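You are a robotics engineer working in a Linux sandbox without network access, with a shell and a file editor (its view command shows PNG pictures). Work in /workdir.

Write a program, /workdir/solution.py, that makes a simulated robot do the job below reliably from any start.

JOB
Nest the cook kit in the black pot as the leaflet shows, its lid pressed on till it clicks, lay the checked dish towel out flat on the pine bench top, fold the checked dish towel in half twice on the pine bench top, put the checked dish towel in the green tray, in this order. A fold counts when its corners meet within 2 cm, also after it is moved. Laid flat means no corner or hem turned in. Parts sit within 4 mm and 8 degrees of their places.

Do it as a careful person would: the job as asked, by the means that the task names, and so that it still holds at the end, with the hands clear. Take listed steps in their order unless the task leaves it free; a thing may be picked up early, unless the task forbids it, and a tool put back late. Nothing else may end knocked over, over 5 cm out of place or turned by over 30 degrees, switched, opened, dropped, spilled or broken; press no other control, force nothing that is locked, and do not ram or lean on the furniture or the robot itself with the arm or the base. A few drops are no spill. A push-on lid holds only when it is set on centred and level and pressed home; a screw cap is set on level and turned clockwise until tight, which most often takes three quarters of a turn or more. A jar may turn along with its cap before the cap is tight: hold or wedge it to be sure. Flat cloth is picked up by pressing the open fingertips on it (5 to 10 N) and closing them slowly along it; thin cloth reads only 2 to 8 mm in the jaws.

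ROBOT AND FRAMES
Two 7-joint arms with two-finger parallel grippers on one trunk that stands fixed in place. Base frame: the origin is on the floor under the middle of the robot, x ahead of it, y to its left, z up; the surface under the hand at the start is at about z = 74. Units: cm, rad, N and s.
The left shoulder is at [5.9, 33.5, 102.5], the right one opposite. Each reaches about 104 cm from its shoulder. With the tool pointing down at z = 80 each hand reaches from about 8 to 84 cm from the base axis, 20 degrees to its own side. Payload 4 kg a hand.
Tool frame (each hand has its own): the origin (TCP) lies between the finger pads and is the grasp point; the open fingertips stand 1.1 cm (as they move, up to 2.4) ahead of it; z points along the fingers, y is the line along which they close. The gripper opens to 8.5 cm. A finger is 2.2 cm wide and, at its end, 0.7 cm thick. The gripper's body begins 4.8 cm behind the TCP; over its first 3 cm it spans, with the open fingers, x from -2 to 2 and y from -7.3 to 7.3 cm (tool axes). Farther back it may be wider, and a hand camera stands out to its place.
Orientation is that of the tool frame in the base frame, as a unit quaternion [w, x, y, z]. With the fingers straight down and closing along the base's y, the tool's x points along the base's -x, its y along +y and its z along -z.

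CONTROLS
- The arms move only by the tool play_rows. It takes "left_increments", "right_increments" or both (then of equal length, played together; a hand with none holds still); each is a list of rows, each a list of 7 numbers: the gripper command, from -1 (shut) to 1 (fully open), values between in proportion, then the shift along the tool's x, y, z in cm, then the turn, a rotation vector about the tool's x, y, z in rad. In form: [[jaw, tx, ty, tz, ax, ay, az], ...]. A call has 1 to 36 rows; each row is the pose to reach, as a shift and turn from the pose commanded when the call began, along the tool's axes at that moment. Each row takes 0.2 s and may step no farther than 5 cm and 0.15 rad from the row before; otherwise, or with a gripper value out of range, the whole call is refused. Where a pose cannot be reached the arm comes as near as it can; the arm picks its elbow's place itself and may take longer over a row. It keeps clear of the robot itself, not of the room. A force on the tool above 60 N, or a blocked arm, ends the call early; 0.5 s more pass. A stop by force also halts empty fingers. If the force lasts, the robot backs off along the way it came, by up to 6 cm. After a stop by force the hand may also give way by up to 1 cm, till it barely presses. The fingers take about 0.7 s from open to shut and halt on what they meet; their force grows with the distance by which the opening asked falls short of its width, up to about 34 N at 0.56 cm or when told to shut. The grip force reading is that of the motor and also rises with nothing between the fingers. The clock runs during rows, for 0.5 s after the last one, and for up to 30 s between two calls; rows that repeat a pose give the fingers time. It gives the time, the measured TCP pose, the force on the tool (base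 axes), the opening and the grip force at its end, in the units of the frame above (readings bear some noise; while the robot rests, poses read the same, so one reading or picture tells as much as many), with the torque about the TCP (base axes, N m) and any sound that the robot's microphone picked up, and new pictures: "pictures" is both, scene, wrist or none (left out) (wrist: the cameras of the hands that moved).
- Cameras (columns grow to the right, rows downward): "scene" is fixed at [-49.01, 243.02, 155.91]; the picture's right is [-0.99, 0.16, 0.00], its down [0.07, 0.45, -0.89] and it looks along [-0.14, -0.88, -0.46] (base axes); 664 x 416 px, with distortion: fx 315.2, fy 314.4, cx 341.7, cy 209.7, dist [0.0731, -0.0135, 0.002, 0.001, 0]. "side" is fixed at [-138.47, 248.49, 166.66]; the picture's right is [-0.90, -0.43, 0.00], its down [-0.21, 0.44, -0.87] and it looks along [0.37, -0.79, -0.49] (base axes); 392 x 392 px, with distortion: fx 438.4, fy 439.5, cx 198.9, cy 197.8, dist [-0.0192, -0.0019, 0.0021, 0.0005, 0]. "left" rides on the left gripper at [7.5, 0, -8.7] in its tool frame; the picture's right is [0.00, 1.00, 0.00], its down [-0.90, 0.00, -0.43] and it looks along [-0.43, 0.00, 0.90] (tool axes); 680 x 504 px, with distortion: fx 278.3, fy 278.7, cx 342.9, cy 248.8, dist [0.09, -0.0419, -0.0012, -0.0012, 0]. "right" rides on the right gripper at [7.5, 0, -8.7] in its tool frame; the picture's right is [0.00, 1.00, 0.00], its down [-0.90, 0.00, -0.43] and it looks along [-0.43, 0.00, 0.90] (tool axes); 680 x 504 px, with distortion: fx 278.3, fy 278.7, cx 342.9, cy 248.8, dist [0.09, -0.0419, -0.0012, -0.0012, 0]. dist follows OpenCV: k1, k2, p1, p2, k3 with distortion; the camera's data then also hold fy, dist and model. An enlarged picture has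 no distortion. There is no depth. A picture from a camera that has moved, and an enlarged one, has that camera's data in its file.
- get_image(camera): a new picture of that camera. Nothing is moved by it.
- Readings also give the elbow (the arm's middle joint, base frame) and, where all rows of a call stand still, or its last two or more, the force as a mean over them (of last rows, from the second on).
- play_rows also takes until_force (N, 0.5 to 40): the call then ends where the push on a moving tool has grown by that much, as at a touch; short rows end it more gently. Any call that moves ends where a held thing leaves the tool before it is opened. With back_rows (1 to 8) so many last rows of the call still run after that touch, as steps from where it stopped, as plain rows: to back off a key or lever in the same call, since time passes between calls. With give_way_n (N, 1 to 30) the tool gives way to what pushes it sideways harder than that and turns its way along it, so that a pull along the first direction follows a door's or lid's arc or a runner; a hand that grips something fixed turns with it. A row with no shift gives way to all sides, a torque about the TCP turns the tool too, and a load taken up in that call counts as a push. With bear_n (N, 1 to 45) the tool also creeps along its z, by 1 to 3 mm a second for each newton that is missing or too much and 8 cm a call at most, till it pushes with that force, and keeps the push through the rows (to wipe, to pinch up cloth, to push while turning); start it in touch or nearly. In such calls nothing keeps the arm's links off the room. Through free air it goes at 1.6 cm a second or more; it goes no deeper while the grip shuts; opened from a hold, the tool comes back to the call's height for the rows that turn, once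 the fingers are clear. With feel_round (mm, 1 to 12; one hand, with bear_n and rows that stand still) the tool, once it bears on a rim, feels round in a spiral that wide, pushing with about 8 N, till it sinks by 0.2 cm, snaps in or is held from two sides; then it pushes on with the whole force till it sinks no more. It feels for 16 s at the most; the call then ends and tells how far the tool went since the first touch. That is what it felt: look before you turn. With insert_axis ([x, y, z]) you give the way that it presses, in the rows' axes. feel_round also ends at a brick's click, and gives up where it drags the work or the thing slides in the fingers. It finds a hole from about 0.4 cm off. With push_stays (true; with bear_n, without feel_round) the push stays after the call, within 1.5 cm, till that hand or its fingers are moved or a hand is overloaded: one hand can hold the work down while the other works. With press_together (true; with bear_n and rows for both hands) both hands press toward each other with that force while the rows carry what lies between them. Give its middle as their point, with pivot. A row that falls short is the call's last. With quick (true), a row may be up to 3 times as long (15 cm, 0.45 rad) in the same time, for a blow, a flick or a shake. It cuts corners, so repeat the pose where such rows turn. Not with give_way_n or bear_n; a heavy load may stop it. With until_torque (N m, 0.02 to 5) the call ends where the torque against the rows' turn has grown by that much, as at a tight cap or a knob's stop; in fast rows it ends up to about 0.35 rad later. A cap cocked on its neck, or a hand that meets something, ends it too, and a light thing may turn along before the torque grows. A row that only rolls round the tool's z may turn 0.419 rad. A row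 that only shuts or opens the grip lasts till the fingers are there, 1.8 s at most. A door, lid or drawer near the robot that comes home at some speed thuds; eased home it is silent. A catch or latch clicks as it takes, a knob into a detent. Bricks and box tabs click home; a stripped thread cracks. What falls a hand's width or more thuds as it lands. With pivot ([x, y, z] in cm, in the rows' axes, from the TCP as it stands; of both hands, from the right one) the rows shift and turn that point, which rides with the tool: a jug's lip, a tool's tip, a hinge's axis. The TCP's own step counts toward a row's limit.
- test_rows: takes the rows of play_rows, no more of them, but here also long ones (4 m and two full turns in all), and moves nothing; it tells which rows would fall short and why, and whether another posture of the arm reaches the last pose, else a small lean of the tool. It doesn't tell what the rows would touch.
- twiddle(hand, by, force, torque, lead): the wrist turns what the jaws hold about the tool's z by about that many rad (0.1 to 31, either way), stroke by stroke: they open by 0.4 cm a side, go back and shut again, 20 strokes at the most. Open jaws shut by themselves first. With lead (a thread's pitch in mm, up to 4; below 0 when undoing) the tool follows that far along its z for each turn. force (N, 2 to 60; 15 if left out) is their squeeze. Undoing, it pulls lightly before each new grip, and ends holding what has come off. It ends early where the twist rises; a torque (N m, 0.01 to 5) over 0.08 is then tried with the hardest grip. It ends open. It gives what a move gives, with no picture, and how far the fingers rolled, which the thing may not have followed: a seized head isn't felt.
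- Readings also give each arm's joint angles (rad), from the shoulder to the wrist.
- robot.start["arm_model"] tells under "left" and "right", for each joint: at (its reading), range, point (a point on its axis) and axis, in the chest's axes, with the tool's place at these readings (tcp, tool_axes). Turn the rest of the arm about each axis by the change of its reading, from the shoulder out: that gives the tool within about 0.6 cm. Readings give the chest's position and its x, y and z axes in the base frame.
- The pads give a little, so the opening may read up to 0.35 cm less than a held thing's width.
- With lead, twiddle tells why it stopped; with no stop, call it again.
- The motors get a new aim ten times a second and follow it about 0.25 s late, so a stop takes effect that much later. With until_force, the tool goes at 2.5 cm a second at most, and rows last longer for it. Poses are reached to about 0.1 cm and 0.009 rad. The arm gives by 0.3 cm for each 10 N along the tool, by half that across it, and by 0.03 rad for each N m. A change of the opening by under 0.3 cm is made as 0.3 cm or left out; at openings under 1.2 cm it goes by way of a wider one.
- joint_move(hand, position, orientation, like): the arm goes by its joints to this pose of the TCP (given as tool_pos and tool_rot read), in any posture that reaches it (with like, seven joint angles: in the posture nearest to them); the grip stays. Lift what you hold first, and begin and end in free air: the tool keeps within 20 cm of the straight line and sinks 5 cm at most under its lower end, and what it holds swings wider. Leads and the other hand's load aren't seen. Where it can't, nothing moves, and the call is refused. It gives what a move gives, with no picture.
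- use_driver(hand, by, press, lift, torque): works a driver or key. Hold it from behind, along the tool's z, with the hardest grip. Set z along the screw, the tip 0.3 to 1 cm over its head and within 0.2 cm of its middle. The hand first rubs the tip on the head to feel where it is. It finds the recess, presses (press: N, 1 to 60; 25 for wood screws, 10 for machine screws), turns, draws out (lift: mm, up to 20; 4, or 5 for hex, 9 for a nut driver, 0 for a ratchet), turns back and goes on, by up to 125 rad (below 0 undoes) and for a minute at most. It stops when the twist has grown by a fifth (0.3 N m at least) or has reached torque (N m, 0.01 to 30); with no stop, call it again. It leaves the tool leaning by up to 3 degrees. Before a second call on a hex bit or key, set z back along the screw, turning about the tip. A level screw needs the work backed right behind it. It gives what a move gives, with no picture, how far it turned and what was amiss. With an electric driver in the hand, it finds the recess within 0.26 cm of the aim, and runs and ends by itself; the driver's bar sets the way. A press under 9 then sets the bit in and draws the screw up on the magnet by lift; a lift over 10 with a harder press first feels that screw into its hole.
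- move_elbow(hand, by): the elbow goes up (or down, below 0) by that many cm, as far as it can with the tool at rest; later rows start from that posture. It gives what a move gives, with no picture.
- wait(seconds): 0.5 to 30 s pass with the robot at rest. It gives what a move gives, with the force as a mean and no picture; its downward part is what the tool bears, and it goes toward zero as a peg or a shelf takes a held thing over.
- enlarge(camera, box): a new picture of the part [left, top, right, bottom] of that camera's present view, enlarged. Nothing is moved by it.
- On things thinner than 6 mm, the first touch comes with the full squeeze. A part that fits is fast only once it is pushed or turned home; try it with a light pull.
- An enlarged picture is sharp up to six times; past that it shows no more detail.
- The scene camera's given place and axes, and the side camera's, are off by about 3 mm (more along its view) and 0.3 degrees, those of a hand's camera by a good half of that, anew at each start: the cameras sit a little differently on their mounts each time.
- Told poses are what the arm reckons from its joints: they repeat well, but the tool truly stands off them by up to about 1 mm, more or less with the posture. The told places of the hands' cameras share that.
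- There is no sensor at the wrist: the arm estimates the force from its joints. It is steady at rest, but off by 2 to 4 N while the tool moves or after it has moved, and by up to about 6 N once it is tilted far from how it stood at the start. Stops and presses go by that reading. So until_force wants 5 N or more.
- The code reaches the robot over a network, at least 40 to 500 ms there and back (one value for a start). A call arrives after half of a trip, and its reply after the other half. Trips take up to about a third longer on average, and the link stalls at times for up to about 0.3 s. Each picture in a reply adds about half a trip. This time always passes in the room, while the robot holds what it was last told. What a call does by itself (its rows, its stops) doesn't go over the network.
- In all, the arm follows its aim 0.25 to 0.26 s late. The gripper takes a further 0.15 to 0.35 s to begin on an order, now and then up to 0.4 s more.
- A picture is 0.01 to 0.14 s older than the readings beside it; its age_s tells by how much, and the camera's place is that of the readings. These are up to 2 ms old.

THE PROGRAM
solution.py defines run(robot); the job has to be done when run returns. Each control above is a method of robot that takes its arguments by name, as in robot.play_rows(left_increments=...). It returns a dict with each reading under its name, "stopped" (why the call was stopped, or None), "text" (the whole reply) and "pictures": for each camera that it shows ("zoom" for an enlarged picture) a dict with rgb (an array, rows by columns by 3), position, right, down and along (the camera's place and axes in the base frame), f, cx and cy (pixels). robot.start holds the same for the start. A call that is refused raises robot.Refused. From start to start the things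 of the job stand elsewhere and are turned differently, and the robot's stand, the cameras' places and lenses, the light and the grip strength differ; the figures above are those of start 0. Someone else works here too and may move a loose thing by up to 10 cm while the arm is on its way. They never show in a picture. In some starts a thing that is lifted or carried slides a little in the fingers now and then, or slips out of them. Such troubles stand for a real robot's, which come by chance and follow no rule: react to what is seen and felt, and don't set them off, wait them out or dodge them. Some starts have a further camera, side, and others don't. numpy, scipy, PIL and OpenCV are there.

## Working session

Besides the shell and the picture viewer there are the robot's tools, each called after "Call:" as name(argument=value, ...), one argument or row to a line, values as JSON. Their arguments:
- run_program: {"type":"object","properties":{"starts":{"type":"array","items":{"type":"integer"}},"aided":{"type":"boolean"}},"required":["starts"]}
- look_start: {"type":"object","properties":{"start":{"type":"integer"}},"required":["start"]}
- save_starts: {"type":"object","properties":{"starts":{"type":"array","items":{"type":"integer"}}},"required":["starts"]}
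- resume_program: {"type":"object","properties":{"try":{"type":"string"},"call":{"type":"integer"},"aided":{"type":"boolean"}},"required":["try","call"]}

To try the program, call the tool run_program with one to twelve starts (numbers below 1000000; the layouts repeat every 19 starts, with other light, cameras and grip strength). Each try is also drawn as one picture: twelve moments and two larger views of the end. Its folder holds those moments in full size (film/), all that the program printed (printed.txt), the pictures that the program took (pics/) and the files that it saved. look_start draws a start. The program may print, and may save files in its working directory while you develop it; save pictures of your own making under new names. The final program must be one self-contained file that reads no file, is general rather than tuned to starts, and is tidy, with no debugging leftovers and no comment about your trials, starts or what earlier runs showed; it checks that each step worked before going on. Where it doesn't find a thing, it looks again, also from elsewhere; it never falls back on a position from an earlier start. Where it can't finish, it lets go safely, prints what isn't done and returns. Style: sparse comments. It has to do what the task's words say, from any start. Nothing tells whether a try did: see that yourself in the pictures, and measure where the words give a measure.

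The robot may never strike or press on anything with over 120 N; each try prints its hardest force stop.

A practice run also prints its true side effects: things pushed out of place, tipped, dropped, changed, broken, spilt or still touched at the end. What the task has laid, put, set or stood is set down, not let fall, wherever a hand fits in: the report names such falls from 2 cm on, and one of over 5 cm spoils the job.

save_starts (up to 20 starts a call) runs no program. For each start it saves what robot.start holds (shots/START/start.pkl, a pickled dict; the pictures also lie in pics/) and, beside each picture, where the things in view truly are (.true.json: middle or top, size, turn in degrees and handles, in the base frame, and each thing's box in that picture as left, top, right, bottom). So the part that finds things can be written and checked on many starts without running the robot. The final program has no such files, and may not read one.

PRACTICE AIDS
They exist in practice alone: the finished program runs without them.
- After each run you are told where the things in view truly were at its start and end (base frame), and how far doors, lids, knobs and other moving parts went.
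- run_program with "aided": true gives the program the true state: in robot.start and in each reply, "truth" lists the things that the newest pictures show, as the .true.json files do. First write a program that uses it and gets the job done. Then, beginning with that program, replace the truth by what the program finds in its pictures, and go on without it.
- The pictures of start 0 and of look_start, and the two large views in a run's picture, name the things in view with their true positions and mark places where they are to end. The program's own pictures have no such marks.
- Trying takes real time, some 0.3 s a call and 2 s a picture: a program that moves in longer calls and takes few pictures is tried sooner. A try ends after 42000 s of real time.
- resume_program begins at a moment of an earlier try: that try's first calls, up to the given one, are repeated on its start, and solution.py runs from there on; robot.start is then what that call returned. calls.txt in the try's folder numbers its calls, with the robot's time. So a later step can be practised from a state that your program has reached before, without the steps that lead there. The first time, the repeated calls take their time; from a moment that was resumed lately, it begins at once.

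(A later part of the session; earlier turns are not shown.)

View /workdir/v/o.png

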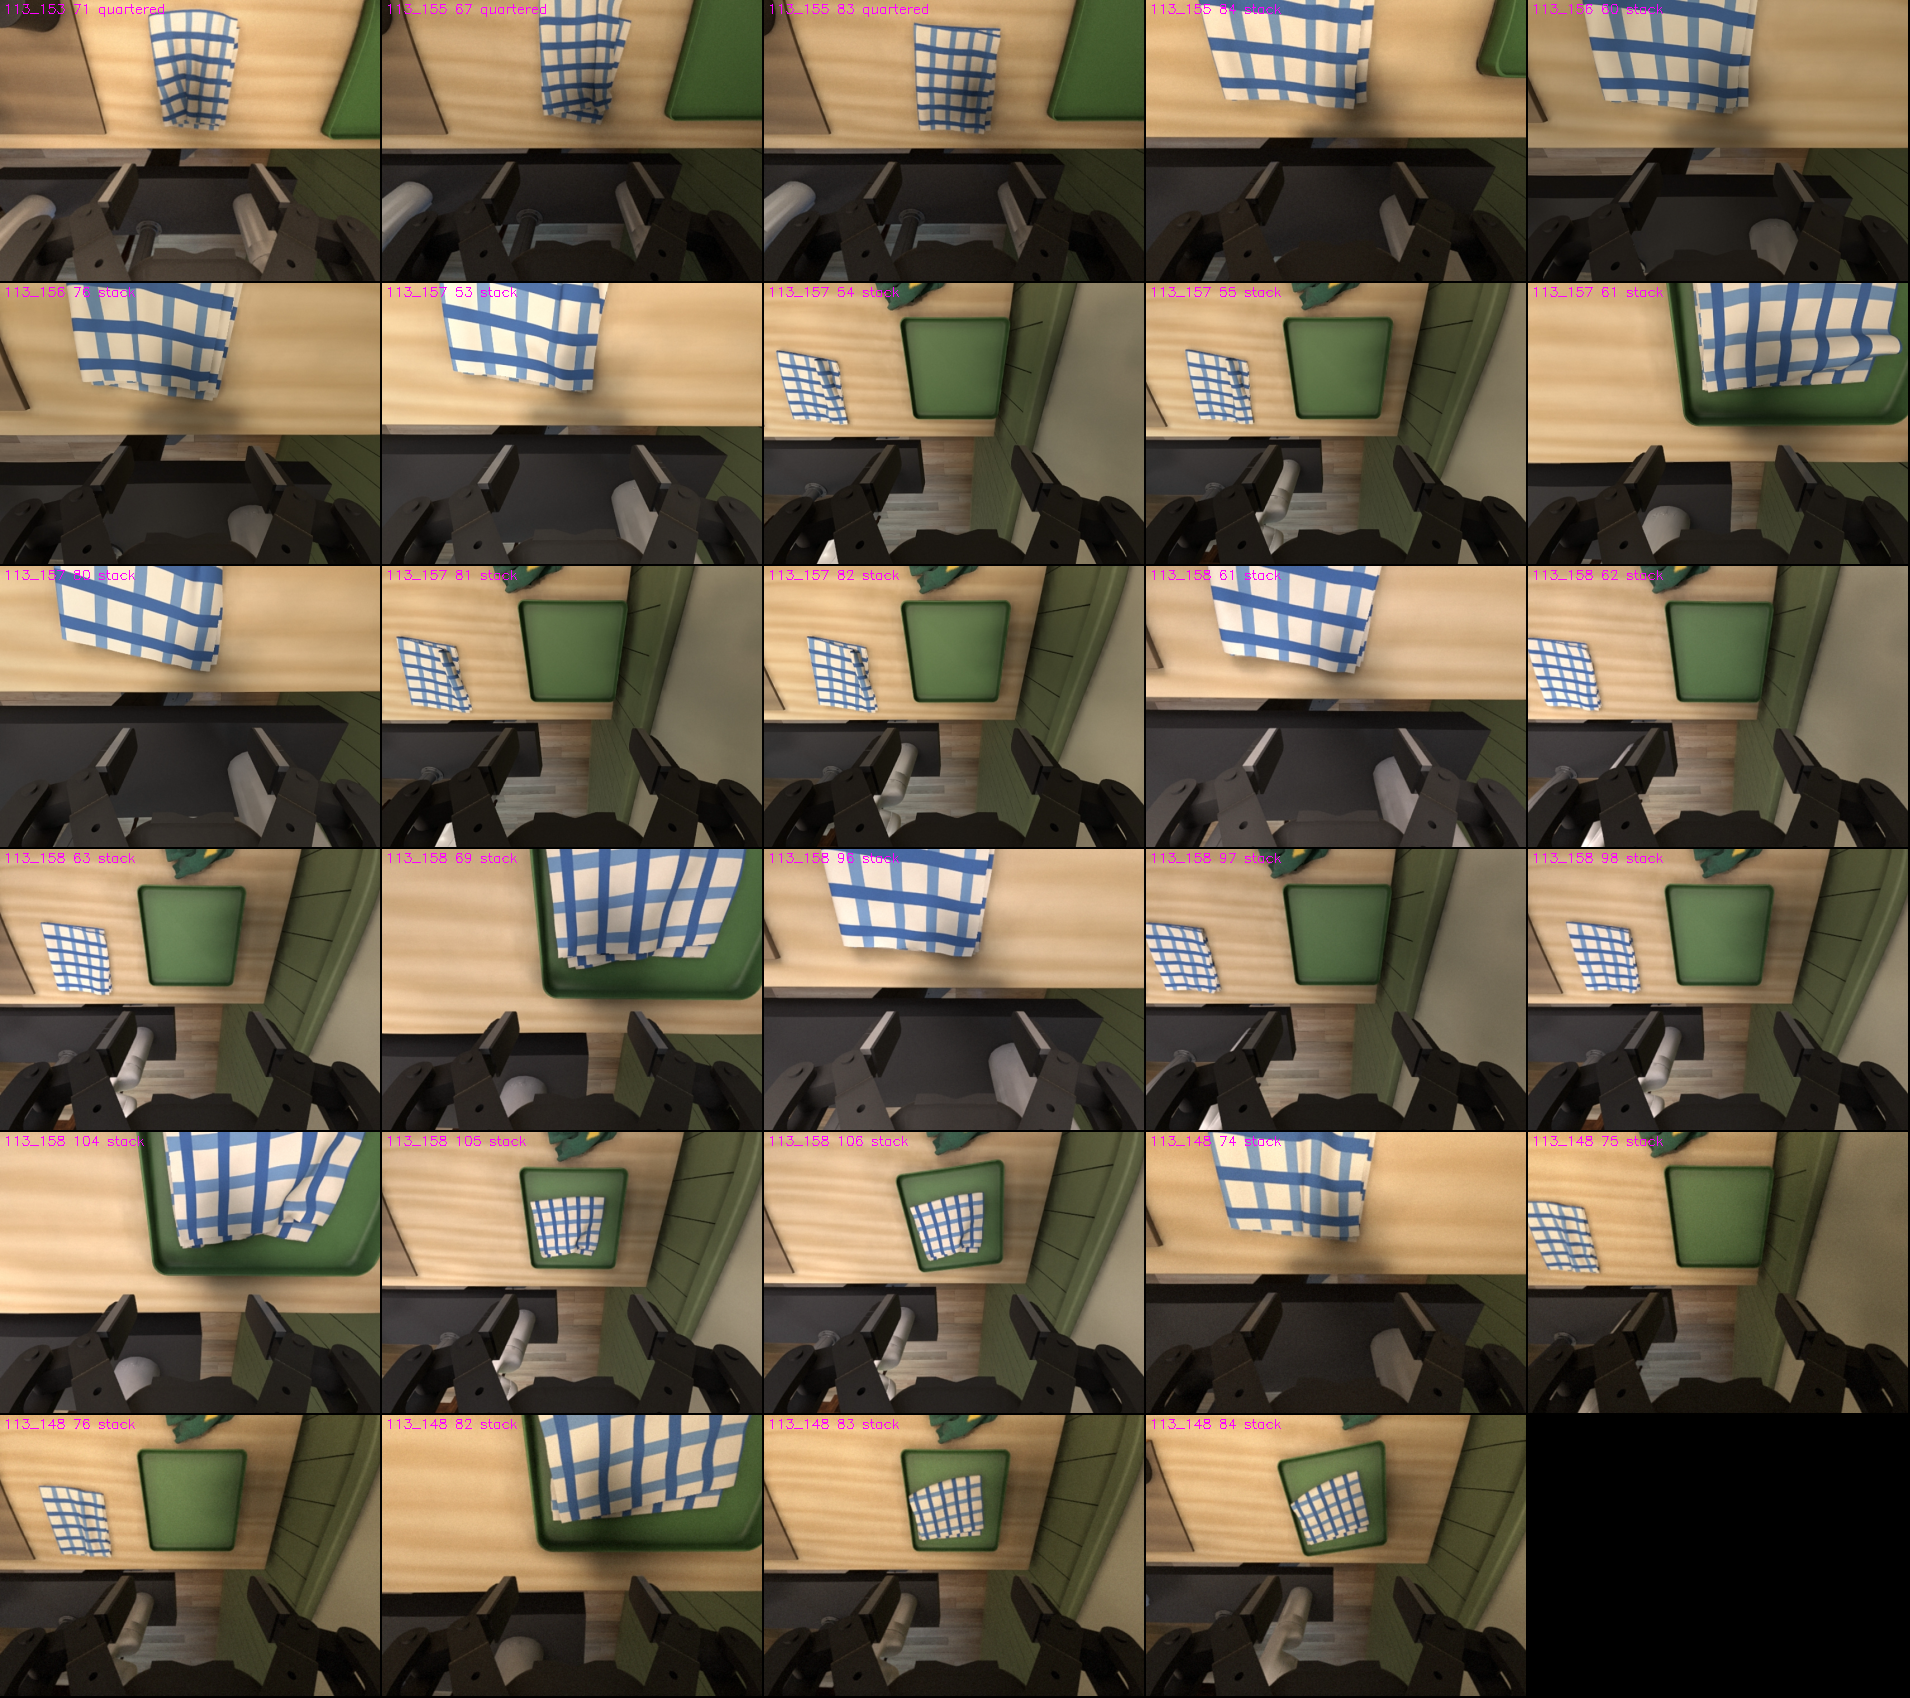

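```bash
cd /workdir && ls && wc -l src/*.py dev/*.py && cat mk.sh && cat dev/t.py
```

```text
all_truth.txt
dev
mk.sh
pics
runs
shots
solution.py
src
start0
v
   305 src/a_core.py
   125 src/b_see.py
   358 src/c_kit.py
   205 src/d_cloth.py
   146 src/e_hands.py
   114 src/f_bench.py
   633 src/g_towel.py
    26 src/h_run.py
   241 dev/a_core_old.py
    32 dev/base0.py
    20 dev/circ.py
    28 dev/circ2.py
    10 dev/crop.py
   138 dev/dbg.py
    14 dev/f2.py
    16 dev/f3.py
    15 dev/fan.py
    17 dev/keep.py
    13 dev/kitdata.py
     6 dev/lib.py
    66 dev/mock.py
    15 dev/mont.py
    10 dev/pick.py
     7 dev/pics.py
     8 dev/raw.py
     7 dev/res.py
    30 dev/see.py
    19 dev/shear.py
    10 dev/st2.py
    11 dev/states.py
    19 dev/story.py
     9 dev/strip.py
     4 dev/sub.py
     8 dev/t.py
    38 dev/t_c1.py
    31 dev/t_c2.py
     7 dev/t_c3.py
    23 dev/t_c4.py
    23 dev/t_c5.py
    35 dev/t_c6.py
    26 dev/t_c7.py
    13 dev/t_c8.py
    19 dev/t_e1.py
    20 dev/t_e2.py
    36 dev/t_e3.py
    25 dev/t_e4.py
    14 dev/t_e5.py
    14 dev/t_f2.py
    30 dev/t_f3.py
    13 dev/t_k1.py
    10 dev/t_kit.py
    21 dev/t_p1.py
    25 dev/t_p2.py
    27 dev/t_p3.py
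    34 dev/t_p4.py
    21 dev/t_p5.py
    36 dev/t_p6.py
    40 dev/t_p7.py
    35 dev/t_p8.py
    21 dev/t_pinch.py
    19 dev/t_s1.py
    21 dev/t_s2.py
    24 dev/t_s3.py
    13 dev/t_s4.py
    28 dev/t_s5.py
    13 dev/t_s6.py
    72 dev/t_v1.py
    69 dev/t_v2.py
    14 dev/t_v3.py
    17 dev/t_v4.py
     9 dev/t_v5.py
    13 dev/t_v6.py
    20 dev/t_v7.py
    62 dev/t_w1.py
    66 dev/t_w2.py
    40 dev/t_x1.py
    69 dev/t_y1.py
    48 dev/t_z1.py
    17 dev/tagpics.py
    12 dev/tagsheet.py
    19 dev/tipsel.py
    24 dev/tops.py
     6 dev/truth.py
   159 dev/xlib.py
     7 dev/zooms.py
  4183 total
cd /workdir; cat src/*.py dev/dbg.py ${1:-dev/t.py} > solution.py; python3 -c "import ast;ast.parse(open('solution.py').read())"

Towel.PATIENCE = 1400
_pa = Towel.put_away
def _put_away(self):
    _pa(self); log('RESULT SUCCESS')
    if self.arms.last['time'] < 1000: raise Upset('again')
Towel.put_away = _put_away
run = spied(run)
```

```bash
cd /workdir && cat src/a_core.py src/b_see.py
```

```text
"""Nest the cook kit, then flatten the dish towel, fold it twice and lay it in the tray."""
from collections import namedtuple
from functools import partial
from itertools import permutations

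import cv2
import numpy as np
from scipy import ndimage, optimize
from scipy.spatial.transform import Rotation

BENCH = 74.0
HANDS = ('left', 'right')
SIDE = {'left': 1.0, 'right': -1.0}
SHOULDER = {hand: np.array([5.9, 33.5 * SIDE[hand], 102.5]) for hand in HANDS}
UPPER_ARM, FOREARM, WRIST_LENGTH = 42.1, 31.4, 31.0
WRIST_RANGE, WRIST_BEND = (25.4, 72.6), 1.92
CAMERA_OUT, CAMERA_BACK = 7.5, 8.7
OPEN = 8.5
DOWN = np.diag([-1.0, 1.0, -1.0])


class Failed(Exception):
    """A step cannot be finished."""


# ---------------------------------------------------------------- geometry

def vec(*values):
    return np.array(values, float)


def at(xy, z):
    return vec(xy[0], xy[1], z)


def norm(v):
    return float(np.linalg.norm(v))


def unit(v):
    return np.asarray(v, float) / max(norm(v), 1e-9)


def heading(angle):
    return vec(np.cos(angle), np.sin(angle))


def angle_of(v):
    return float(np.arctan2(v[1], v[0]))


def across(v):
    return vec(-v[1], v[0])


def wrap(angle, near=0.0, period=2 * np.pi):
    return near + (angle - near + period / 2) % period - period / 2


def tip_ahead(gap):
    """How far the fingertips stand ahead of the TCP at this opening."""
    return np.sqrt(5.75 ** 2 - (gap / 2 - 0.57) ** 2) - 3.32


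class Pose(namedtuple('Pose', 'p yaw gap lean', defaults=[(0.0, 0.0)])):
    """TCP place, turn about the vertical, opening, and the way the fingers lean (rad).

    At yaw 0 the fingers close along y and the camera stands out toward -x.
    """

    @property
    def matrix(self):
        tilt = Rotation.from_rotvec([self.lean[1], -self.lean[0], 0.0])
        return (tilt * Rotation.from_euler('z', self.yaw)).as_matrix() @ DOWN

    def but(self, **changes):
        return self._replace(**changes)

    def shifted(self, x=0.0, y=0.0, z=0.0):
        return self.but(p=self.p + vec(x, y, z))

    def blend(self, other, t):
        return Pose(self.p + (other.p - self.p) * t, self.yaw + (other.yaw - self.yaw) * t, other.gap,
                    np.add(self.lean, np.subtract(other.lean, self.lean) * t))


def easy_yaw(hand, xy):
    """The yaw in the middle of the wrist's range: the camera points away from the shoulder."""
    return angle_of(np.subtract(xy[:2], SHOULDER[hand][:2])) + np.pi * SIDE[hand]


def unwound(hand, pose):
    return pose.but(yaw=wrap(pose.yaw, easy_yaw(hand, pose.p)))


def twist(hand, xy, yaw):
    return abs(wrap(yaw - easy_yaw(hand, xy)))


def wrist_offset(hand, pose):
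    return pose.p - pose.matrix[:, 2] * WRIST_LENGTH - SHOULDER[hand]


def reachable(hand, pose):
    """Whether the wrist is in the arm's range, and not bent too far with the elbow up."""
    offset = wrist_offset(hand, pose)
    distance = norm(offset)
    if not WRIST_RANGE[0] <= distance <= WRIST_RANGE[1]:
        return False
    dip = np.arccos((distance ** 2 + FOREARM ** 2 - UPPER_ARM ** 2) / (2 * distance * FOREARM))
    slope = np.arcsin(offset[2] / distance) - dip
    return at(unit(offset[:2]) * np.cos(slope), np.sin(slope)) @ pose.matrix[:, 2] > np.cos(WRIST_BEND)


def within_reach(hand, pose, limit=0.9):
    """The pose with the least further lean that the arm can reach."""
    outward = unit((pose.p - SHOULDER[hand])[:2])
    way = -outward if norm(wrist_offset(hand, pose)) < WRIST_RANGE[0] else outward
    for lean in np.arange(0.0, limit, 0.02):
        leaned = pose.but(lean=np.add(pose.lean, way * lean))
        if reachable(hand, leaned):
            break
    return leaned


def camera_pose(hand, xy, height, yaw, gap=OPEN):
    """The pose that puts the hand's camera at this place, looking down."""
    pose = Pose(at(xy, height), yaw, gap)
    for _ in range(3):
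        pose = pose.but(p=at(xy, height) - pose.matrix @ vec(CAMERA_OUT, 0.0, -CAMERA_BACK))
        pose = within_reach(hand, pose.but(lean=(0.0, 0.0)))
    return pose


def aimed_pose(hand, target, height, yaw=np.pi):
    """The pose that has this place on the bench in the middle of the camera's free view."""
    xy = vec(*target[:2])
    for _ in range(8):
        pose = camera_pose(hand, xy, height, yaw)
        ray = pose.matrix @ vec(-0.155, 0.0, 1.0)
        xy += 0.5 * (target[:2] - xy - ray[:2] * (BENCH - height) / ray[2])
    return pose


# ---------------------------------------------------------------- pictures

class View:
    """A picture with its camera."""

    def __init__(self, picture, correction=(0.0, 0.0, 0.0)):
        self.rgb = np.asarray(picture['rgb'], np.float32)
        self.origin = np.asarray(picture['position'], float) + correction
        self.axes = np.array([picture['right'], picture['down'], picture['along']], float)
        self.focal = vec(picture['f'], picture.get('fy', picture['f']))
        self.centre = vec(picture['cx'], picture['cy'])
        self.dist = np.asarray(picture.get('dist', np.zeros(5)), float)

    def project(self, points):
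        local = (np.asarray(points, float) - self.origin) @ self.axes.T
        depth = np.maximum(local[..., 2], 1e-3)
        x, y = local[..., 0] / depth, local[..., 1] / depth
        r2 = x * x + y * y
        k1, k2, p1, p2, k3 = self.dist
        radial = 1 + r2 * (k1 + r2 * (k2 + r2 * k3))
        u = x * radial + 2 * p1 * x * y + p2 * (r2 + 2 * x * x)
        v = y * radial + p1 * (r2 + 2 * y * y) + 2 * p2 * x * y
        pixels = np.stack([u, v], -1) * self.focal + self.centre
        pixels[r2 > 2.2] = -1e4
        return pixels

    def sample(self, points):
        """Colours at a 2-D array of points, and which of them the picture holds."""
        pixels = self.project(points).astype(np.float32)
        height, width = self.rgb.shape[:2]
        seen = (pixels >= 1).all(-1) & (pixels[..., 0] < width - 2) & (pixels[..., 1] < height - 2)
        colours = cv2.remap(self.rgb, pixels[..., 0], pixels[..., 1], cv2.INTER_LINEAR,
                            borderMode=cv2.BORDER_REPLICATE)
        return colours, seen

    def past_fingers(self, points, gap=0.0):
        """Which of the points lie in the part of the picture that the fingers leave free."""
        column, row = np.moveaxis((self.project(points) - self.centre) / self.focal, -1, 0)
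        return (row < 0.13) | (row < 0.55) & (abs(column) < 0.04 * (gap - 0.8))


# ---------------------------------------------------------------- the arms

class Arms:
    def __init__(self, robot):
        self.robot = robot
        self.last = robot.start
        self.gap = {hand: OPEN for hand in HANDS}
        self.mount = {hand: np.zeros(3) for hand in HANDS}
        self.sounds = []

    def note(self, reply):
        self.last = reply
        self.sounds += [line for line in reply['text'].splitlines() if line.startswith('heard')]
        return reply['stopped']

    def matrix(self, hand):
        w, x, y, z = self.last[hand + '_tool_rot']
        return Rotation.from_quat([x, y, z, w]).as_matrix()

    def pose(self, hand):
        matrix = self.matrix(hand)
        lean = unit(matrix[:2, 2]) * np.arccos(np.clip(-matrix[2, 2], -1, 1))
        upright = Rotation.from_rotvec([-lean[1], lean[0], 0.0]).as_matrix() @ matrix
        yaw = np.arctan2(-upright[0, 1], upright[1, 1])
        return unwound(hand, Pose(vec(*self.last[hand + '_tool_pos']), yaw, self.gap[hand], lean))

    def width(self, hand):
        return self.last[hand + '_finger_gap']

    def squeeze(self, hand):
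        return self.last[hand + '_grip_force']

    def force(self, hand):
        return vec(*self.last[hand + '_force'])

    def rows(self, hand, poses):
        p, matrix = self.pose(hand).p, self.matrix(hand)
        return [[float(np.clip(2 * pose.gap / OPEN - 1, -1, 1)), *map(float, matrix.T @ (pose.p - p)),
                 *map(float, Rotation.from_matrix(matrix.T @ pose.matrix).as_rotvec())] for pose in poses]

    def paths(self, legs, step, turn_step=0.13):
        """Rows along straight legs, each a {hand: pose}."""
        here = {hand: self.pose(hand) for hand in legs[0]}
        paths = {hand: [] for hand in here}
        for leg in legs:
            leg = {hand: unwound(hand, goal) for hand, goal in leg.items()}
            count = 1
            for hand, goal in leg.items():
                turn = abs(goal.yaw - here[hand].yaw) + norm(np.subtract(goal.lean, here[hand].lean))
                count = max(count, int(np.ceil(max(norm(goal.p - here[hand].p) / step, turn / turn_step))))
            for hand, goal in leg.items():
                paths[hand] += [here[hand].blend(goal, (i + 1) / count) for i in range(count)]
                here[hand] = goal
        return paths

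    def play(self, paths, **options):
        """Run equally long lists of poses; returns why they were stopped, or None."""
        while any(paths.values()):
            paths = self.paths([{hand: path[i] for hand, path in paths.items()}
                                for i in range(len(next(iter(paths.values()))))], 4.9, 0.148)
            part = {hand: path[:21] for hand, path in paths.items()}
            paths = {hand: path[21:] for hand, path in paths.items()}
            stopped = self.note(self.robot.play_rows(
                **{hand + '_increments': self.rows(hand, path) for hand, path in part.items()}, **options))
            self.gap.update({hand: path[-1].gap for hand, path in part.items()})
            if stopped:
                return stopped
            if 'out of reach' in self.last['text'] and any(
                    norm(self.pose(hand).p - path[-1].p) > 1.5 for hand, path in part.items()):
                return 'out of reach'
        return None

    def both(self, *legs, step=4.0, **options):
        return self.play(self.paths(legs, step), **options)

    def move(self, hand, *poses, step=4.0, **options):
        return self.both(*[{hand: pose} for pose in poses], step=step, **options)

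    def jaws(self, hands, gaps, **options):
        rows = [[float(np.clip(2 * gap / OPEN - 1, -1, 1))] + [0.0] * 6 for gap in gaps]
        self.gap.update({hand: gaps[-1] for hand in hands})
        return self.note(self.robot.play_rows(**{hand + '_increments': rows for hand in hands}, **options))

    def travel(self, hand, goal, height, **options):
        """Up to the height, across, and down to the goal."""
        here = self.pose(hand)
        poses = [within_reach(hand, goal.but(p=at(goal.p, max(height, goal.p[2]))))]
        if here.p[2] < height - 0.5:
            poses.insert(0, within_reach(hand, here.but(p=at(here.p, height))))
        if goal.p[2] < height - 0.01:
            poses.append(within_reach(hand, goal))
        return self.move(hand, *poses, **options)

    def settle(self, hand, goal):
        """Take out what a move left over."""
        if norm(goal.p - self.pose(hand).p) > 0.07:
            self.move(hand, goal)

    def pause(self, seconds):
        self.note(self.robot.wait(seconds=seconds))

    def square_up(self, hand, pose):
        """Go to a pose in free air by the joints, with the elbow up and the wrist unwound."""
        pose = unwound(hand, pose)
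        easy = easy_yaw(hand, pose.p)
        like = [-SIDE[hand] * wrap(easy - np.pi), 0.4, 0.0, 1.5, 0.0, 1.3, SIDE[hand] * (easy - pose.yaw)]
        x, y, z, w = map(float, Rotation.from_matrix(pose.matrix).as_quat())
        try:
            self.note(self.robot.joint_move(hand=hand, position=pose.p.tolist(), orientation=[w, x, y, z],
                                            like=[float(angle) for angle in like]))
        except self.robot.Refused:
            log('square_up refused')
            self.move(hand, pose.but(gap=self.gap[hand]))

    def look(self, hand, box=None):
        if box is None:
            picture = self.robot.get_image(camera=hand)['pictures'][hand]
        else:
            picture = self.robot.enlarge(camera=hand, box=[int(v) for v in box])['pictures']['zoom']
        return View(picture, self.matrix(hand) @ self.mount[hand])


class Grid:
    """A square-celled map of a level patch; rows run along x, columns along y."""

    def __init__(self, low, high, cell):
        self.low, self.cell = np.asarray(low, float), cell
        self.shape = tuple(np.ceil((np.asarray(high) - self.low) / cell).astype(int))
        self.xy = self.place(np.moveaxis(np.indices(self.shape), 0, -1))

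    def place(self, index):
        return self.low + np.asarray(index) * self.cell

    def index(self, xy):
        return (np.asarray(xy)[..., :2] - self.low) / self.cell

    def points(self, z):
        return np.dstack([self.xy, np.full(self.shape, z)])

    def read(self, layer, xy):
        index = np.moveaxis(self.index(xy), -1, 0)
        flat = ndimage.map_coordinates(layer.astype(np.float32), index.reshape(2, -1), order=1)
        return flat.reshape(index.shape[1:])

    def peak(self, layer):
        return self.place(np.unravel_index(layer.argmax(), self.shape)), float(layer.max())

    def distance(self, xy):
        return np.linalg.norm(self.xy - xy, axis=-1)

    def disc(self, outer, inner=-1.0):
        """Offsets of a kernel's cells, and weights that average over a ring."""
        reach = int(np.ceil(outer / self.cell)) + 1
        offsets = np.moveaxis(np.mgrid[-reach:reach + 1, -reach:reach + 1], 0, -1) * self.cell
        radius = np.linalg.norm(offsets, axis=-1)
        weight = np.clip(np.minimum(outer - radius, radius - inner) / self.cell + 0.5, 0, 1)
        return offsets, (weight / weight.sum()).astype(np.float32)

    def ring_mean(self, layer, outer, inner=-1.0):
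        return correlate(layer, self.disc(outer, inner)[1])


def correlate(layer, kernel):
    return cv2.filter2D(layer.astype(np.float32), -1, kernel.astype(np.float32), borderType=cv2.BORDER_CONSTANT)


def blur(layer, sigma):
    return cv2.GaussianBlur(layer.astype(np.float32), (0, 0), sigma)


def ramp(value, low, high):
    return np.clip((value - low) / (high - low), 0, 1)


def log_colour(colours):
    return np.log(colours + 14.0)


LIGHT, RED, BLUE = range(3)


def tints(colours, reference):
    """Lightness, redness and blueness against a reference colour."""
    change = log_colour(colours) - reference
    return np.stack([change.mean(-1), change[..., 0] - change[..., 1], change[..., 2] - change[..., 1]], -1)


def pine_colour(view):
    """The colour of the bench top in this picture: the brighter, warmer part of what lies level with it."""
    points = Grid((25, -80), (80, 55), 1.0).points(BENCH)
    colours, seen = view.sample(points)
    colours = log_colour(colours[seen & view.past_fingers(points)])
    warmth = colours[:, 0] - colours[:, 2]
    colours = colours[warmth >= np.percentile(warmth, 30)]
    lightness = colours.mean(1)
    return np.median(colours[lightness >= np.median(lightness)], axis=0)


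def edge_field(colours, seen, soft=0.035):
    """Edge direction as a doubled angle, of length near 1 on a clear edge."""
    smooth = blur(log_colour(colours), 0.8)
    dx, dy = np.gradient(smooth, axis=(0, 1))
    xx, yy, xy = (blur((a * b).mean(-1), 0.8) for a, b in ((dx, dx), (dy, dy), (dx, dy)))
    scale = seen / (xx + yy + soft ** 2)
    return (xx - yy) * scale, 2 * xy * scale


def circle_evidence(grid, colours, seen, radius):
    """For each cell, how much of a circle round it lies on edges that run along it."""
    cosine, sine = edge_field(colours, seen)
    offsets, weight = grid.disc(radius + 0.1, radius - 0.1)
    angle = 2 * np.arctan2(offsets[..., 1], offsets[..., 0])
    return correlate(cosine, weight * np.cos(angle)) + correlate(sine, weight * np.sin(angle))


Circle = namedtuple('Circle', 'centre radius support')


def fit_circle(view, centre, z, radius, reach=0.5, spread=0.0, bright=False):
    """The level circle that best fits the edges (or bright lines) near a guess; support is 0 to 1."""
    spokes = heading(np.linspace(0, 2 * np.pi, 120, endpoint=False)).T
    cell = 0.02
    for span in (reach, 0.12):
        margin = 1.5 * span + spread + 0.4
        radii = np.arange(radius - margin, radius + margin, cell)
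        ring = centre + spokes[:, None] * radii[None, :, None]
        colours, seen = view.sample(np.dstack([ring, np.full(ring.shape[:2], z)]))
        smooth = ndimage.gaussian_filter(log_colour(colours), (0.7, 0.05 / cell, 0), mode=('wrap', 'nearest', 'nearest'))
        if bright:
            light = smooth.mean(-1)
            strength = np.maximum(light - ndimage.grey_opening(light, (1, int(0.4 / cell))), 0) * 6 * seen
        else:
            strength = np.sqrt((np.gradient(smooth, cell, axis=1) ** 2).mean(-1)) * seen
        strength /= strength + 1.2
        steps = np.linspace(-span, span, 25)
        shifts = np.stack(np.meshgrid(steps, steps), -1).reshape(-1, 2)
        best = Circle(centre, radius, -1.0)
        for size in radius + np.arange(-spread, spread + 1e-6, 0.01):
            where = (size + shifts @ spokes.T - radii[0]) / cell
            rays = np.broadcast_to(np.arange(len(spokes)), where.shape)
            scores = ndimage.map_coordinates(strength, [rays, where], order=1).mean(1)
            if scores.max() > best.support:
                best = Circle(centre + shifts[scores.argmax()], size, float(scores.max()))
        centre = best.centre
    return best
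```

```bash
cd /workdir && cat src/c_kit.py src/h_run.py
```

```text
# ---------------------------------------------------------------- the cook kit

BOARD = BENCH + 0.9

# A mark is a ring (height, outer and inner radius) whose tint must pass from `low` to `high`.
Mark = namedtuple('Mark', 'z outer inner tint low high')
# A grip: depth of the fingertips under the top, then the openings to enter, to hold and as held.
Grip = namedtuple('Grip', 'depth entry hold width')
Part = namedtuple('Part', 'name height radius rim_z rim_radius bright seat grip marks')

POT = Part('pot', 7.8, 5.0, 7.8, 5.0, False, 0.0, None,
           [Mark(7.8, 4.9, 4.2, LIGHT, -0.6, -1.0), Mark(7.8, 4.9, 4.2, BLUE, -0.02, 0.08)])
RING = Part('windscreen ring', 5.6, 4.65, 5.6, 4.57, True, 0.3, Grip(1.65, 5.4, 6.9, 6.4),
            [Mark(5.6, 4.7, 4.45, LIGHT, -1.15, -0.8), Mark(5.6, 3.8, -1, BLUE, 0.16, 0.08),
             Mark(5.6, 3.8, -1, BLUE, -0.25, -0.12), Mark(5.6, 3.8, -1, RED, 0.2, 0.1)])
DISH = Part('brass dish', 2.0, 3.85, 2.0, 3.8, False, 0.3, Grip(0.45, 4.6, 6.1, 5.7),
            [Mark(2.0, 3.3, -1, BLUE, 0.02, -0.15), Mark(2.0, 3.3, -1, RED, 0.3, 0.2)])
STOVE = Part('can stove', 4.5, 2.9, 4.5, 2.35, False, 0.5, Grip(0.55, 5.8, 4.4, 4.75),
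             [Mark(4.5, 2.0, -1, RED, 0.1, 0.0), Mark(4.5, 2.0, -1, BLUE, 0.0, 0.08),
              Mark(3.9, 2.85, 2.55, LIGHT, -0.35, -0.6), Mark(3.9, 2.85, 2.55, BLUE, 0.06, 0.16),
              Mark(3.9, 2.85, 2.55, RED, -0.12, -0.03)])
COVER = Part('flame cover', 3.6, 3.25, 2.0, 3.2, False, 3.0, Grip(1.3, 3.0, 0.0, 1.37),
             [Mark(2.0, 2.9, 1.5, RED, 0.1, 0.2), Mark(2.0, 2.9, 1.5, BLUE, 0.15, 0.05)])
MEASURE = Part('fuel measure', 1.6, 1.4, 1.6, 1.4, False, 5.2, Grip(1.0, 4.2, 2.4, 2.77),
               [Mark(1.6, 1.1, -1, LIGHT, -0.5, -0.1), Mark(1.6, 1.1, -1, RED, 0.12, 0.02),
                Mark(1.6, 1.1, -1, BLUE, -0.02, 0.08), Mark(1.6, 2.6, 2.0, BLUE, 0.2, 0.1)])
LID = Part('lid', 2.8, 5.2, 0.9, 5.2, False, 7.1, Grip(1.5, 4.0, 0.0, 2.15),
           [Mark(2.8, 0.8, -1, RED, 0.3, 0.55), Mark(0.9, 4.6, 2.5, BLUE, 0.0, 0.1)])
NESTING = (RING, DISH, STOVE, COVER, MEASURE, LID)


def likeness(view, pine, grid, part, foot):
    """For each cell, how well the picture shows this part standing there at height `foot`."""
    points = grid.points(foot + part.rim_z)
    colours, seen = view.sample(points)
    score = np.maximum(circle_evidence(grid, colours, seen, part.rim_radius), 0)
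    for mark in part.marks:
        layer = tints(view.sample(grid.points(foot + mark.z))[0], pine)[..., mark.tint]
        score *= ramp(grid.ring_mean(layer, mark.outer, mark.inner), mark.low, mark.high)
    return score


def shows(view, part, place, foot):
    """The best place for the part within 2 cm of this one, and its likeness there."""
    grid = Grid(place - 9, place + 9, 0.1)
    return grid.peak(likeness(view, pine_colour(view), grid, part, foot) * (grid.distance(place) < 2))


def find_parts(view, parts, known=()):
    """Where the picture shows these parts, by name; `known` holds (place, radius) of other things."""
    grid = Grid((20, -14), (82, 58), 0.14)
    pine = pine_colour(view)
    scores = {part.name: likeness(view, pine, grid, part, BOARD) for part in parts}
    taken, found, left = list(known), {}, list(parts)
    while left:
        for part in left:
            for place, radius in taken:
                scores[part.name][grid.distance(place) < radius + part.radius - 1.0] = 0
        part = max(left, key=lambda p: scores[p.name].max())
        place, score = grid.peak(scores[part.name])
        if score < 0.3:
            break
        found[part.name] = place
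        taken = [(place, part.radius)]
        left.remove(part)
    return found


def hand_outline(gap):
    """Points on the outside of the fingers, body and camera, in the tool's axes."""
    tip = tip_ahead(gap)
    rings = [(1.1, gap / 2 + 0.7, tip), (1.1, gap / 2 + 1.4, tip - 1.2), (1.5, gap / 2 + 3.1, tip - 4.2), (2.0, 7.3, -4.8)]
    fingers = [(x * i, y * j, z) for x, y, z in rings for i in (-1, 1) for j in (-1, -0.7, 0.7, 1)]
    camera = [(x, y, -6.0) for x in (4.0, 7.0, 10.0) for y in (-2.5, 0.0, 2.5)]
    return np.array(fingers + camera)


def clearance(pose, obstacles):
    """Least distance from the hand to upright cylinders given as (place, radius, top)."""
    points = pose.p + hand_outline(pose.gap) @ pose.matrix.T
    room = 9.0
    for place, radius, top in obstacles:
        beside = np.linalg.norm(points[:, :2] - place, axis=1) - radius
        room = min(room, np.maximum(beside, points[:, 2] - top).min())
    return room


def swung(pose, yaw):
    """The pose turned about the vertical, lean and all."""
    turn = yaw - pose.yaw
    return pose.but(yaw=yaw, lean=np.cos(turn) * np.asarray(pose.lean) + np.sin(turn) * across(pose.lean))


class Kit:
    """Nests the cook kit with the left hand."""

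    hand = 'left'
    CLEAR = 91.0
    CARRY = BOARD + POT.height + 1.3
    VIEW = 20.0
    LOOKOUTS = [((56, 24), 126, 0.0), ((52, 12), 120, -0.4), ((64, 34), 122, 0.3), ((44, 18), 120, 1.2),
                ((50, 36), 120, -1.4), ((60, 4), 124, 0.0)]

    def __init__(self, arms):
        self.arms = arms
        self.places = {}
        self.dish_offset = np.zeros(2)

    @property
    def pot(self):
        return self.places[POT.name]

    def survey(self, wanted, loose):
        """Look over the bench from one place after another until the wanted part is found."""
        for xy, height, turn in self.LOOKOUTS:
            self.arms.travel(self.hand, camera_pose(self.hand, xy, height, np.pi + turn), self.CLEAR + 5)
            found = find_parts(self.arms.look(self.hand), [POT, *loose])
            self.places.update(found)
            if wanted.name in found:
                return True
        return False

    def view_from_above(self, part, place, foot, yaw, gap=OPEN):
        camera = place - heading(yaw) * 0.3 * part.radius
        self.arms.travel(self.hand, camera_pose(self.hand, camera, foot + part.rim_z + self.VIEW, yaw, gap), self.CLEAR)
        return self.arms.look(self.hand)

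    @staticmethod
    def rim(view, part, place, foot, reach=0.5, spread=None):
        z = foot + part.rim_z
        spread = 0.12 * (part is STOVE) if spread is None else spread
        return fit_circle(view, place, z, part.rim_radius, reach, spread, part.bright and view.origin[2] > z + 16)

    def calibrate(self):
        """Find the camera's mounting error from two opposite views of the pot."""
        for _ in range(4):
            fits = []
            for turn in (-np.pi / 2, np.pi / 2):
                view = self.view_from_above(POT, self.pot, BOARD, easy_yaw(self.hand, self.pot) + turn)
                fits.append(self.rim(view, POT, self.pot, BOARD, 0.9, 0.16))
            if min(fit.support for fit in fits) > 0.5 and norm(fits[0].centre - fits[1].centre) < 1.6:
                middle = (fits[0].centre + fits[1].centre) / 2
                rise = self.VIEW * (POT.radius / np.mean([fit.radius for fit in fits]) - 1)
                self.arms.mount[self.hand] += self.arms.matrix(self.hand).T @ at(middle - fits[1].centre, rise)
                self.places[POT.name] = middle
                return
            self.survey(POT, NESTING)
        raise Failed('the pot is not found')

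    def grip_pose(self, part, place, foot, loose):
        """The grip that keeps farthest from the other parts and leaves the camera a free view."""
        obstacles = [(self.places[other.name], other.radius, BOARD + other.height) for other in (POT, *loose)
                     if other is not part and other.name in self.places and norm(self.places[other.name] - place) > 1]
        z = foot + part.height - part.grip.depth + tip_ahead(part.grip.width)

        def merit(pose):
            sight = [place - heading(pose.yaw) * step for step in (3, 5, 7)]
            hidden = any(norm(point - spot) < radius + 1 and top > foot + part.rim_z + 2
                         for point in sight for spot, radius, top in obstacles)
            strain = max(twist(self.hand, xy, pose.yaw) for xy in (place, self.pot))
            crosswise = abs(np.dot(pose.lean, across(heading(pose.yaw))))
            return min(clearance(pose, obstacles), 1.5) - 0.5 * hidden - 0.1 * strain - 9 * (strain > 2.3) - 30 * crosswise

        yaws = easy_yaw(self.hand, place) + np.arange(-22, 23) * 0.1
        return max((within_reach(self.hand, Pose(at(place, z), yaw, part.grip.entry)) for yaw in yaws), key=merit)

    def locate(self, part, loose):
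        """Place and foot height of a loose part, measured from straight above."""
        for _ in range(4):
            if part.name in self.places:
                place = self.places[part.name]
                yaw = self.grip_pose(part, place, BOARD, loose).yaw
                view = self.view_from_above(part, place, BOARD, yaw, part.grip.entry)
                place, score = shows(view, part, place, BOARD)
                foot = max((BOARD, BENCH), key=lambda z: self.rim(view, part, place, z, spread=0.0).support + 0.1 * (z == BOARD))
                fit = self.rim(view, part, place, foot)
                log('locate', part.name, fit.centre - T(part), fit.support, foot, score)
                if fit.support > 0.42 and score > 0.1:
                    self.places[part.name] = fit.centre
                    return fit.centre, foot
            self.places.pop(part.name, None)
            if not self.survey(part, loose):
                break
        return None

    def holds(self, part, drop):
        """Whether the part sits in the fingers as gripped, its foot `drop` under the TCP."""
        if part.grip.hold < part.grip.entry:
            log('  width', self.arms.width(self.hand), self.arms.squeeze(self.hand))
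            return abs(self.arms.width(self.hand) - part.grip.width) < 0.3
        tcp = self.arms.pose(self.hand).p
        fit = self.rim(self.arms.look(self.hand), part, tcp[:2], tcp[2] - drop, 0.7)
        log('  holds', fit.centre - tcp[:2], fit.support, 'true', T(part) - tcp[:2], TZ(part) - tcp[2] + drop)
        return fit.support > 0.35 and norm(fit.centre - tcp[:2]) < 0.7

    def let_go(self, part):
        inside = part.grip.hold > part.grip.entry
        self.arms.jaws([self.hand], [self.arms.width(self.hand) + (-1.0 if inside else 0.7)] * 2)
        here = self.arms.pose(self.hand)
        self.arms.move(self.hand, here.shifted(z=2), here.but(p=at(here.p, self.CLEAR)), step=2.5)

    def lower(self, pose, reserve=0.6):
        """Go down until something is touched; returns how far above the pose the hand stands."""
        self.arms.move(self.hand, pose.shifted(z=-reserve), step=0.5, until_force=5)
        return self.arms.pose(self.hand).p[2] - pose.p[2]

    def take(self, part, place, foot, loose):
        """Grip the part and lift it; returns the grip's pose, or None."""
        arms, hand = self.arms, self.hand
        grip = self.grip_pose(part, place, foot, loose)
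        hover = grip.shifted(z=part.grip.depth + 1.2)
        arms.travel(hand, grip.but(p=at(place, max(hover.p[2], 87.5))), self.CLEAR)
        arms.move(hand, hover, step=1.0, until_force=8)
        fit = self.rim(arms.look(hand), part, place, foot, 0.7)
        log('  hover', fit.centre - place, fit.support, 'true', T(part) - place, 'yaw', grip.yaw, grip.lean)
        if fit.support < 0.35 or norm(fit.centre - place) > 0.7 or self.lower(grip, 0.0) > 0.3:
            arms.move(hand, grip.but(p=at(place, self.CLEAR)))
            return None
        arms.jaws([hand], [part.grip.hold] * 2)
        for _ in range(2):
            if part.grip.hold < part.grip.entry and arms.squeeze(hand) < 12:
                log('RESULT weak grip', arms.width(hand), arms.squeeze(hand))
                arms.jaws([hand], [part.grip.entry, part.grip.hold, part.grip.hold])
        grip = grip.but(gap=part.grip.hold)
        arms.move(hand, grip.shifted(z=1.0), step=0.5)
        arms.move(hand, grip.shifted(z=self.CARRY - foot), step=2.5)
        return grip

    def set_back(self, part, grip):
        """Return a badly held part to where it was taken, and let go."""
        self.arms.travel(self.hand, grip.shifted(z=4.0), self.arms.pose(self.hand).p[2], step=2.5)
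        self.lower(grip)
        self.let_go(part)

    def tilt_in(self, over, drop):
        """Dip one side of the ring into the pot first, so that the pot's rim guides it."""
        way = -heading(over.yaw)

        def dipped(shift, height, tilt):
            foot = at(self.pot + way * shift, BOARD + POT.height + height)
            return over.but(p=foot + drop * at(-way * np.sin(tilt), np.cos(tilt)), lean=np.add(over.lean, way * tilt))

        self.arms.move(self.hand, dipped(0.35, 1.3, 0.16))
        return self.arms.move(self.hand, dipped(0.35, 0.15, 0.16), dipped(-0.2, 0.15, 0.16), dipped(-0.15, -0.1, 0.08),
                              dipped(-0.1, -0.7, 0.0), dipped(0.0, -1.5, 0.0), step=0.3, until_force=7)

    def centre_dish(self, seated):
        """Push the dish to the middle with the stove that hangs in it."""
        way = -unit(self.dish_offset)
        yaw = wrap(angle_of(way), easy_yaw(self.hand, self.pot), np.pi)
        low = swung(seated, yaw).shifted(z=0.7)
        self.arms.move(self.hand, low.shifted(z=self.CARRY - BOARD - 1.2))
        self.lower(low, 0.0)
        self.arms.move(self.hand, low.shifted(*way * 0.8), low, step=0.2)
        return swung(seated, yaw)

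    def press_lid(self, seated):
        """Press the lid home, trying a little to each side if it will not click."""
        for shift in [(0, 0), *(0.17 * heading(angle) for angle in np.arange(6) * np.pi / 3)]:
            aim = seated.shifted(*shift)
            self.arms.move(self.hand, aim.shifted(z=1.3), step=1.0)
            self.arms.sounds.clear()
            high = self.lower(aim)
            log('  lid', high, T(LID) - T(POT), TZ(LID))
            for force in (22, 34, 45) if high < 0.45 else ():
                self.arms.jaws([self.hand], [seated.gap] * 10, bear_n=force)
                if any('snap' in sound or 'click' in sound for sound in self.arms.sounds):
                    return True
            self.arms.move(self.hand, self.arms.pose(self.hand).shifted(z=1.5), step=0.5)
        return False

    def put_in(self, part, grip, drop):
        """Carry the held part to the pot and seat it; False if it has to be taken anew."""
        arms, hand = self.arms, self.hand
        over = grip.but(p=at(self.pot, self.CARRY + drop))
        if not self.holds(part, drop) or arms.move(hand, over.shifted(*4.5 * heading(over.yaw)), step=2.5):
            return False
        fit = self.rim(arms.look(hand), POT, self.pot, BOARD, 1.6)
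        log('  pot', fit.centre - self.pot, fit.support, 'true', T(POT) - self.pot)
        if fit.support < 0.36 or norm(fit.centre - self.pot) > 0.4:
            self.places.pop(POT.name)
            return False
        if arms.move(hand, over, step=1.5) or not self.holds(part, drop):
            return False
        arms.settle(hand, over)
        seated = over.shifted(z=BOARD + part.seat - self.CARRY)
        if part is LID:
            return self.press_lid(seated)
        if part is RING and self.tilt_in(over, drop):
            arms.move(hand, over)
            return False
        if part is STOVE and norm(self.dish_offset) > 0.2:
            seated = self.centre_dish(seated)
        high = self.lower(seated)
        log('  lowered', high)
        # The fingers cannot follow the dish to the pot's floor, and let it glide down the rest.
        if high > (2.9 if part is DISH else 0.7):
            arms.move(hand, over)
            return False
        if part is DISH:
            arms.move(hand, arms.pose(hand).shifted(z=0.25))
        return True

    def offset_in_pot(self, view, part):
        foot = BOARD + part.seat
        if part is LID or part in (COVER, MEASURE) and shows(view, part, self.pot, foot)[1] < 0.3:
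            return None
        fit = self.rim(view, part, self.pot, foot, min(4.9 - part.radius, 1.6))
        if part in (DISH, STOVE):
            dish = fit_circle(view, self.pot, BOARD + 1.3, 3.7, 0.8, 0.3)
            self.dish_offset = (dish.centre - self.pot) * (dish.support > 0.55)
            fit = dish if part is DISH else fit
        log('  inspect', 'pot', self.pot - T(POT), 'part', fit.centre - self.pot, fit.support, 'true', T(part) - T(POT), TZ(part) - foot, 'dish', self.dish_offset, T(DISH) - T(POT))
        return fit.centre - self.pot if fit.support > (0.55 if part is DISH else 0.45) else None

    def inspect(self, part, loose):
        """Measure the pot from above; returns the part's offset in it, or None if it is not seen there."""
        for _ in range(3):
            if POT.name in self.places:
                view = self.view_from_above(POT, self.pot, BOARD, easy_yaw(self.hand, self.pot))
                if part is LID and shows(view, LID, self.pot, BOARD + LID.seat)[1] > 0.3:
                    return np.zeros(2)
                pot = self.rim(view, POT, self.pot, BOARD, 0.8)
                if pot.support > 0.45:
                    self.places[POT.name] = pot.centre
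                    return self.offset_in_pot(view, part)
            self.survey(POT, loose)
        raise Failed('the pot is not found')

    def nest(self, part, loose):
        source = self.locate(part, loose)
        for tolerance in np.linspace(0.27, 0.38, 8):
            if source is None:
                break
            TAG[0] = part.name
            grip = self.take(part, *source, loose)
            placed = grip is not None and self.put_in(part, grip, grip.p[2] - source[1])
            if placed:
                self.let_go(part)
            elif grip is not None:
                self.set_back(part, grip)
            offset = self.inspect(part, loose) if grip is not None else None
            if offset is None or part is LID and not placed:
                source = self.locate(part, loose)
            elif part is DISH or max(norm(offset), norm(self.dish_offset) * (part is STOVE)) < tolerance:
                return
            else:
                source = self.pot + offset, BOARD + part.seat
        raise Failed(f'the {part.name} is not nested')

    def run(self):
        if not self.survey(POT, NESTING):
            raise Failed('the pot is not found')
        self.calibrate()
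        for index, part in enumerate(NESTING):
            self.nest(part, NESTING[index:])


# ---------------------------------------------------------------- the job

def run(robot):
    arms = Arms(robot)
    for hand, lookout in zip(HANDS, ((56, 24), (56, -36))):
        arms.square_up(hand, camera_pose(hand, lookout, 126, np.pi))
    pine = pine_colour(arms.look('left'))
    kit = Kit(arms)
    try:
        kit.run()
        log('RESULT kit ok')
        TAG[0] = 'bench'
        bench = Bench(arms, kit.pot, pine)
        bench.survey()
    except Failed as failure:
        print(f'Not done: {failure}; the towel is not laid flat, folded or put in the tray.')
        return
    for step in (Towel(arms, bench).run, bench.return_tray):
        try:
            step()
        except Failed as failure:
            print(f'Not done: {failure}.')
    arms.move('right', within_reach('right', arms.pose('right').shifted(z=10)))
    quad('final')
```

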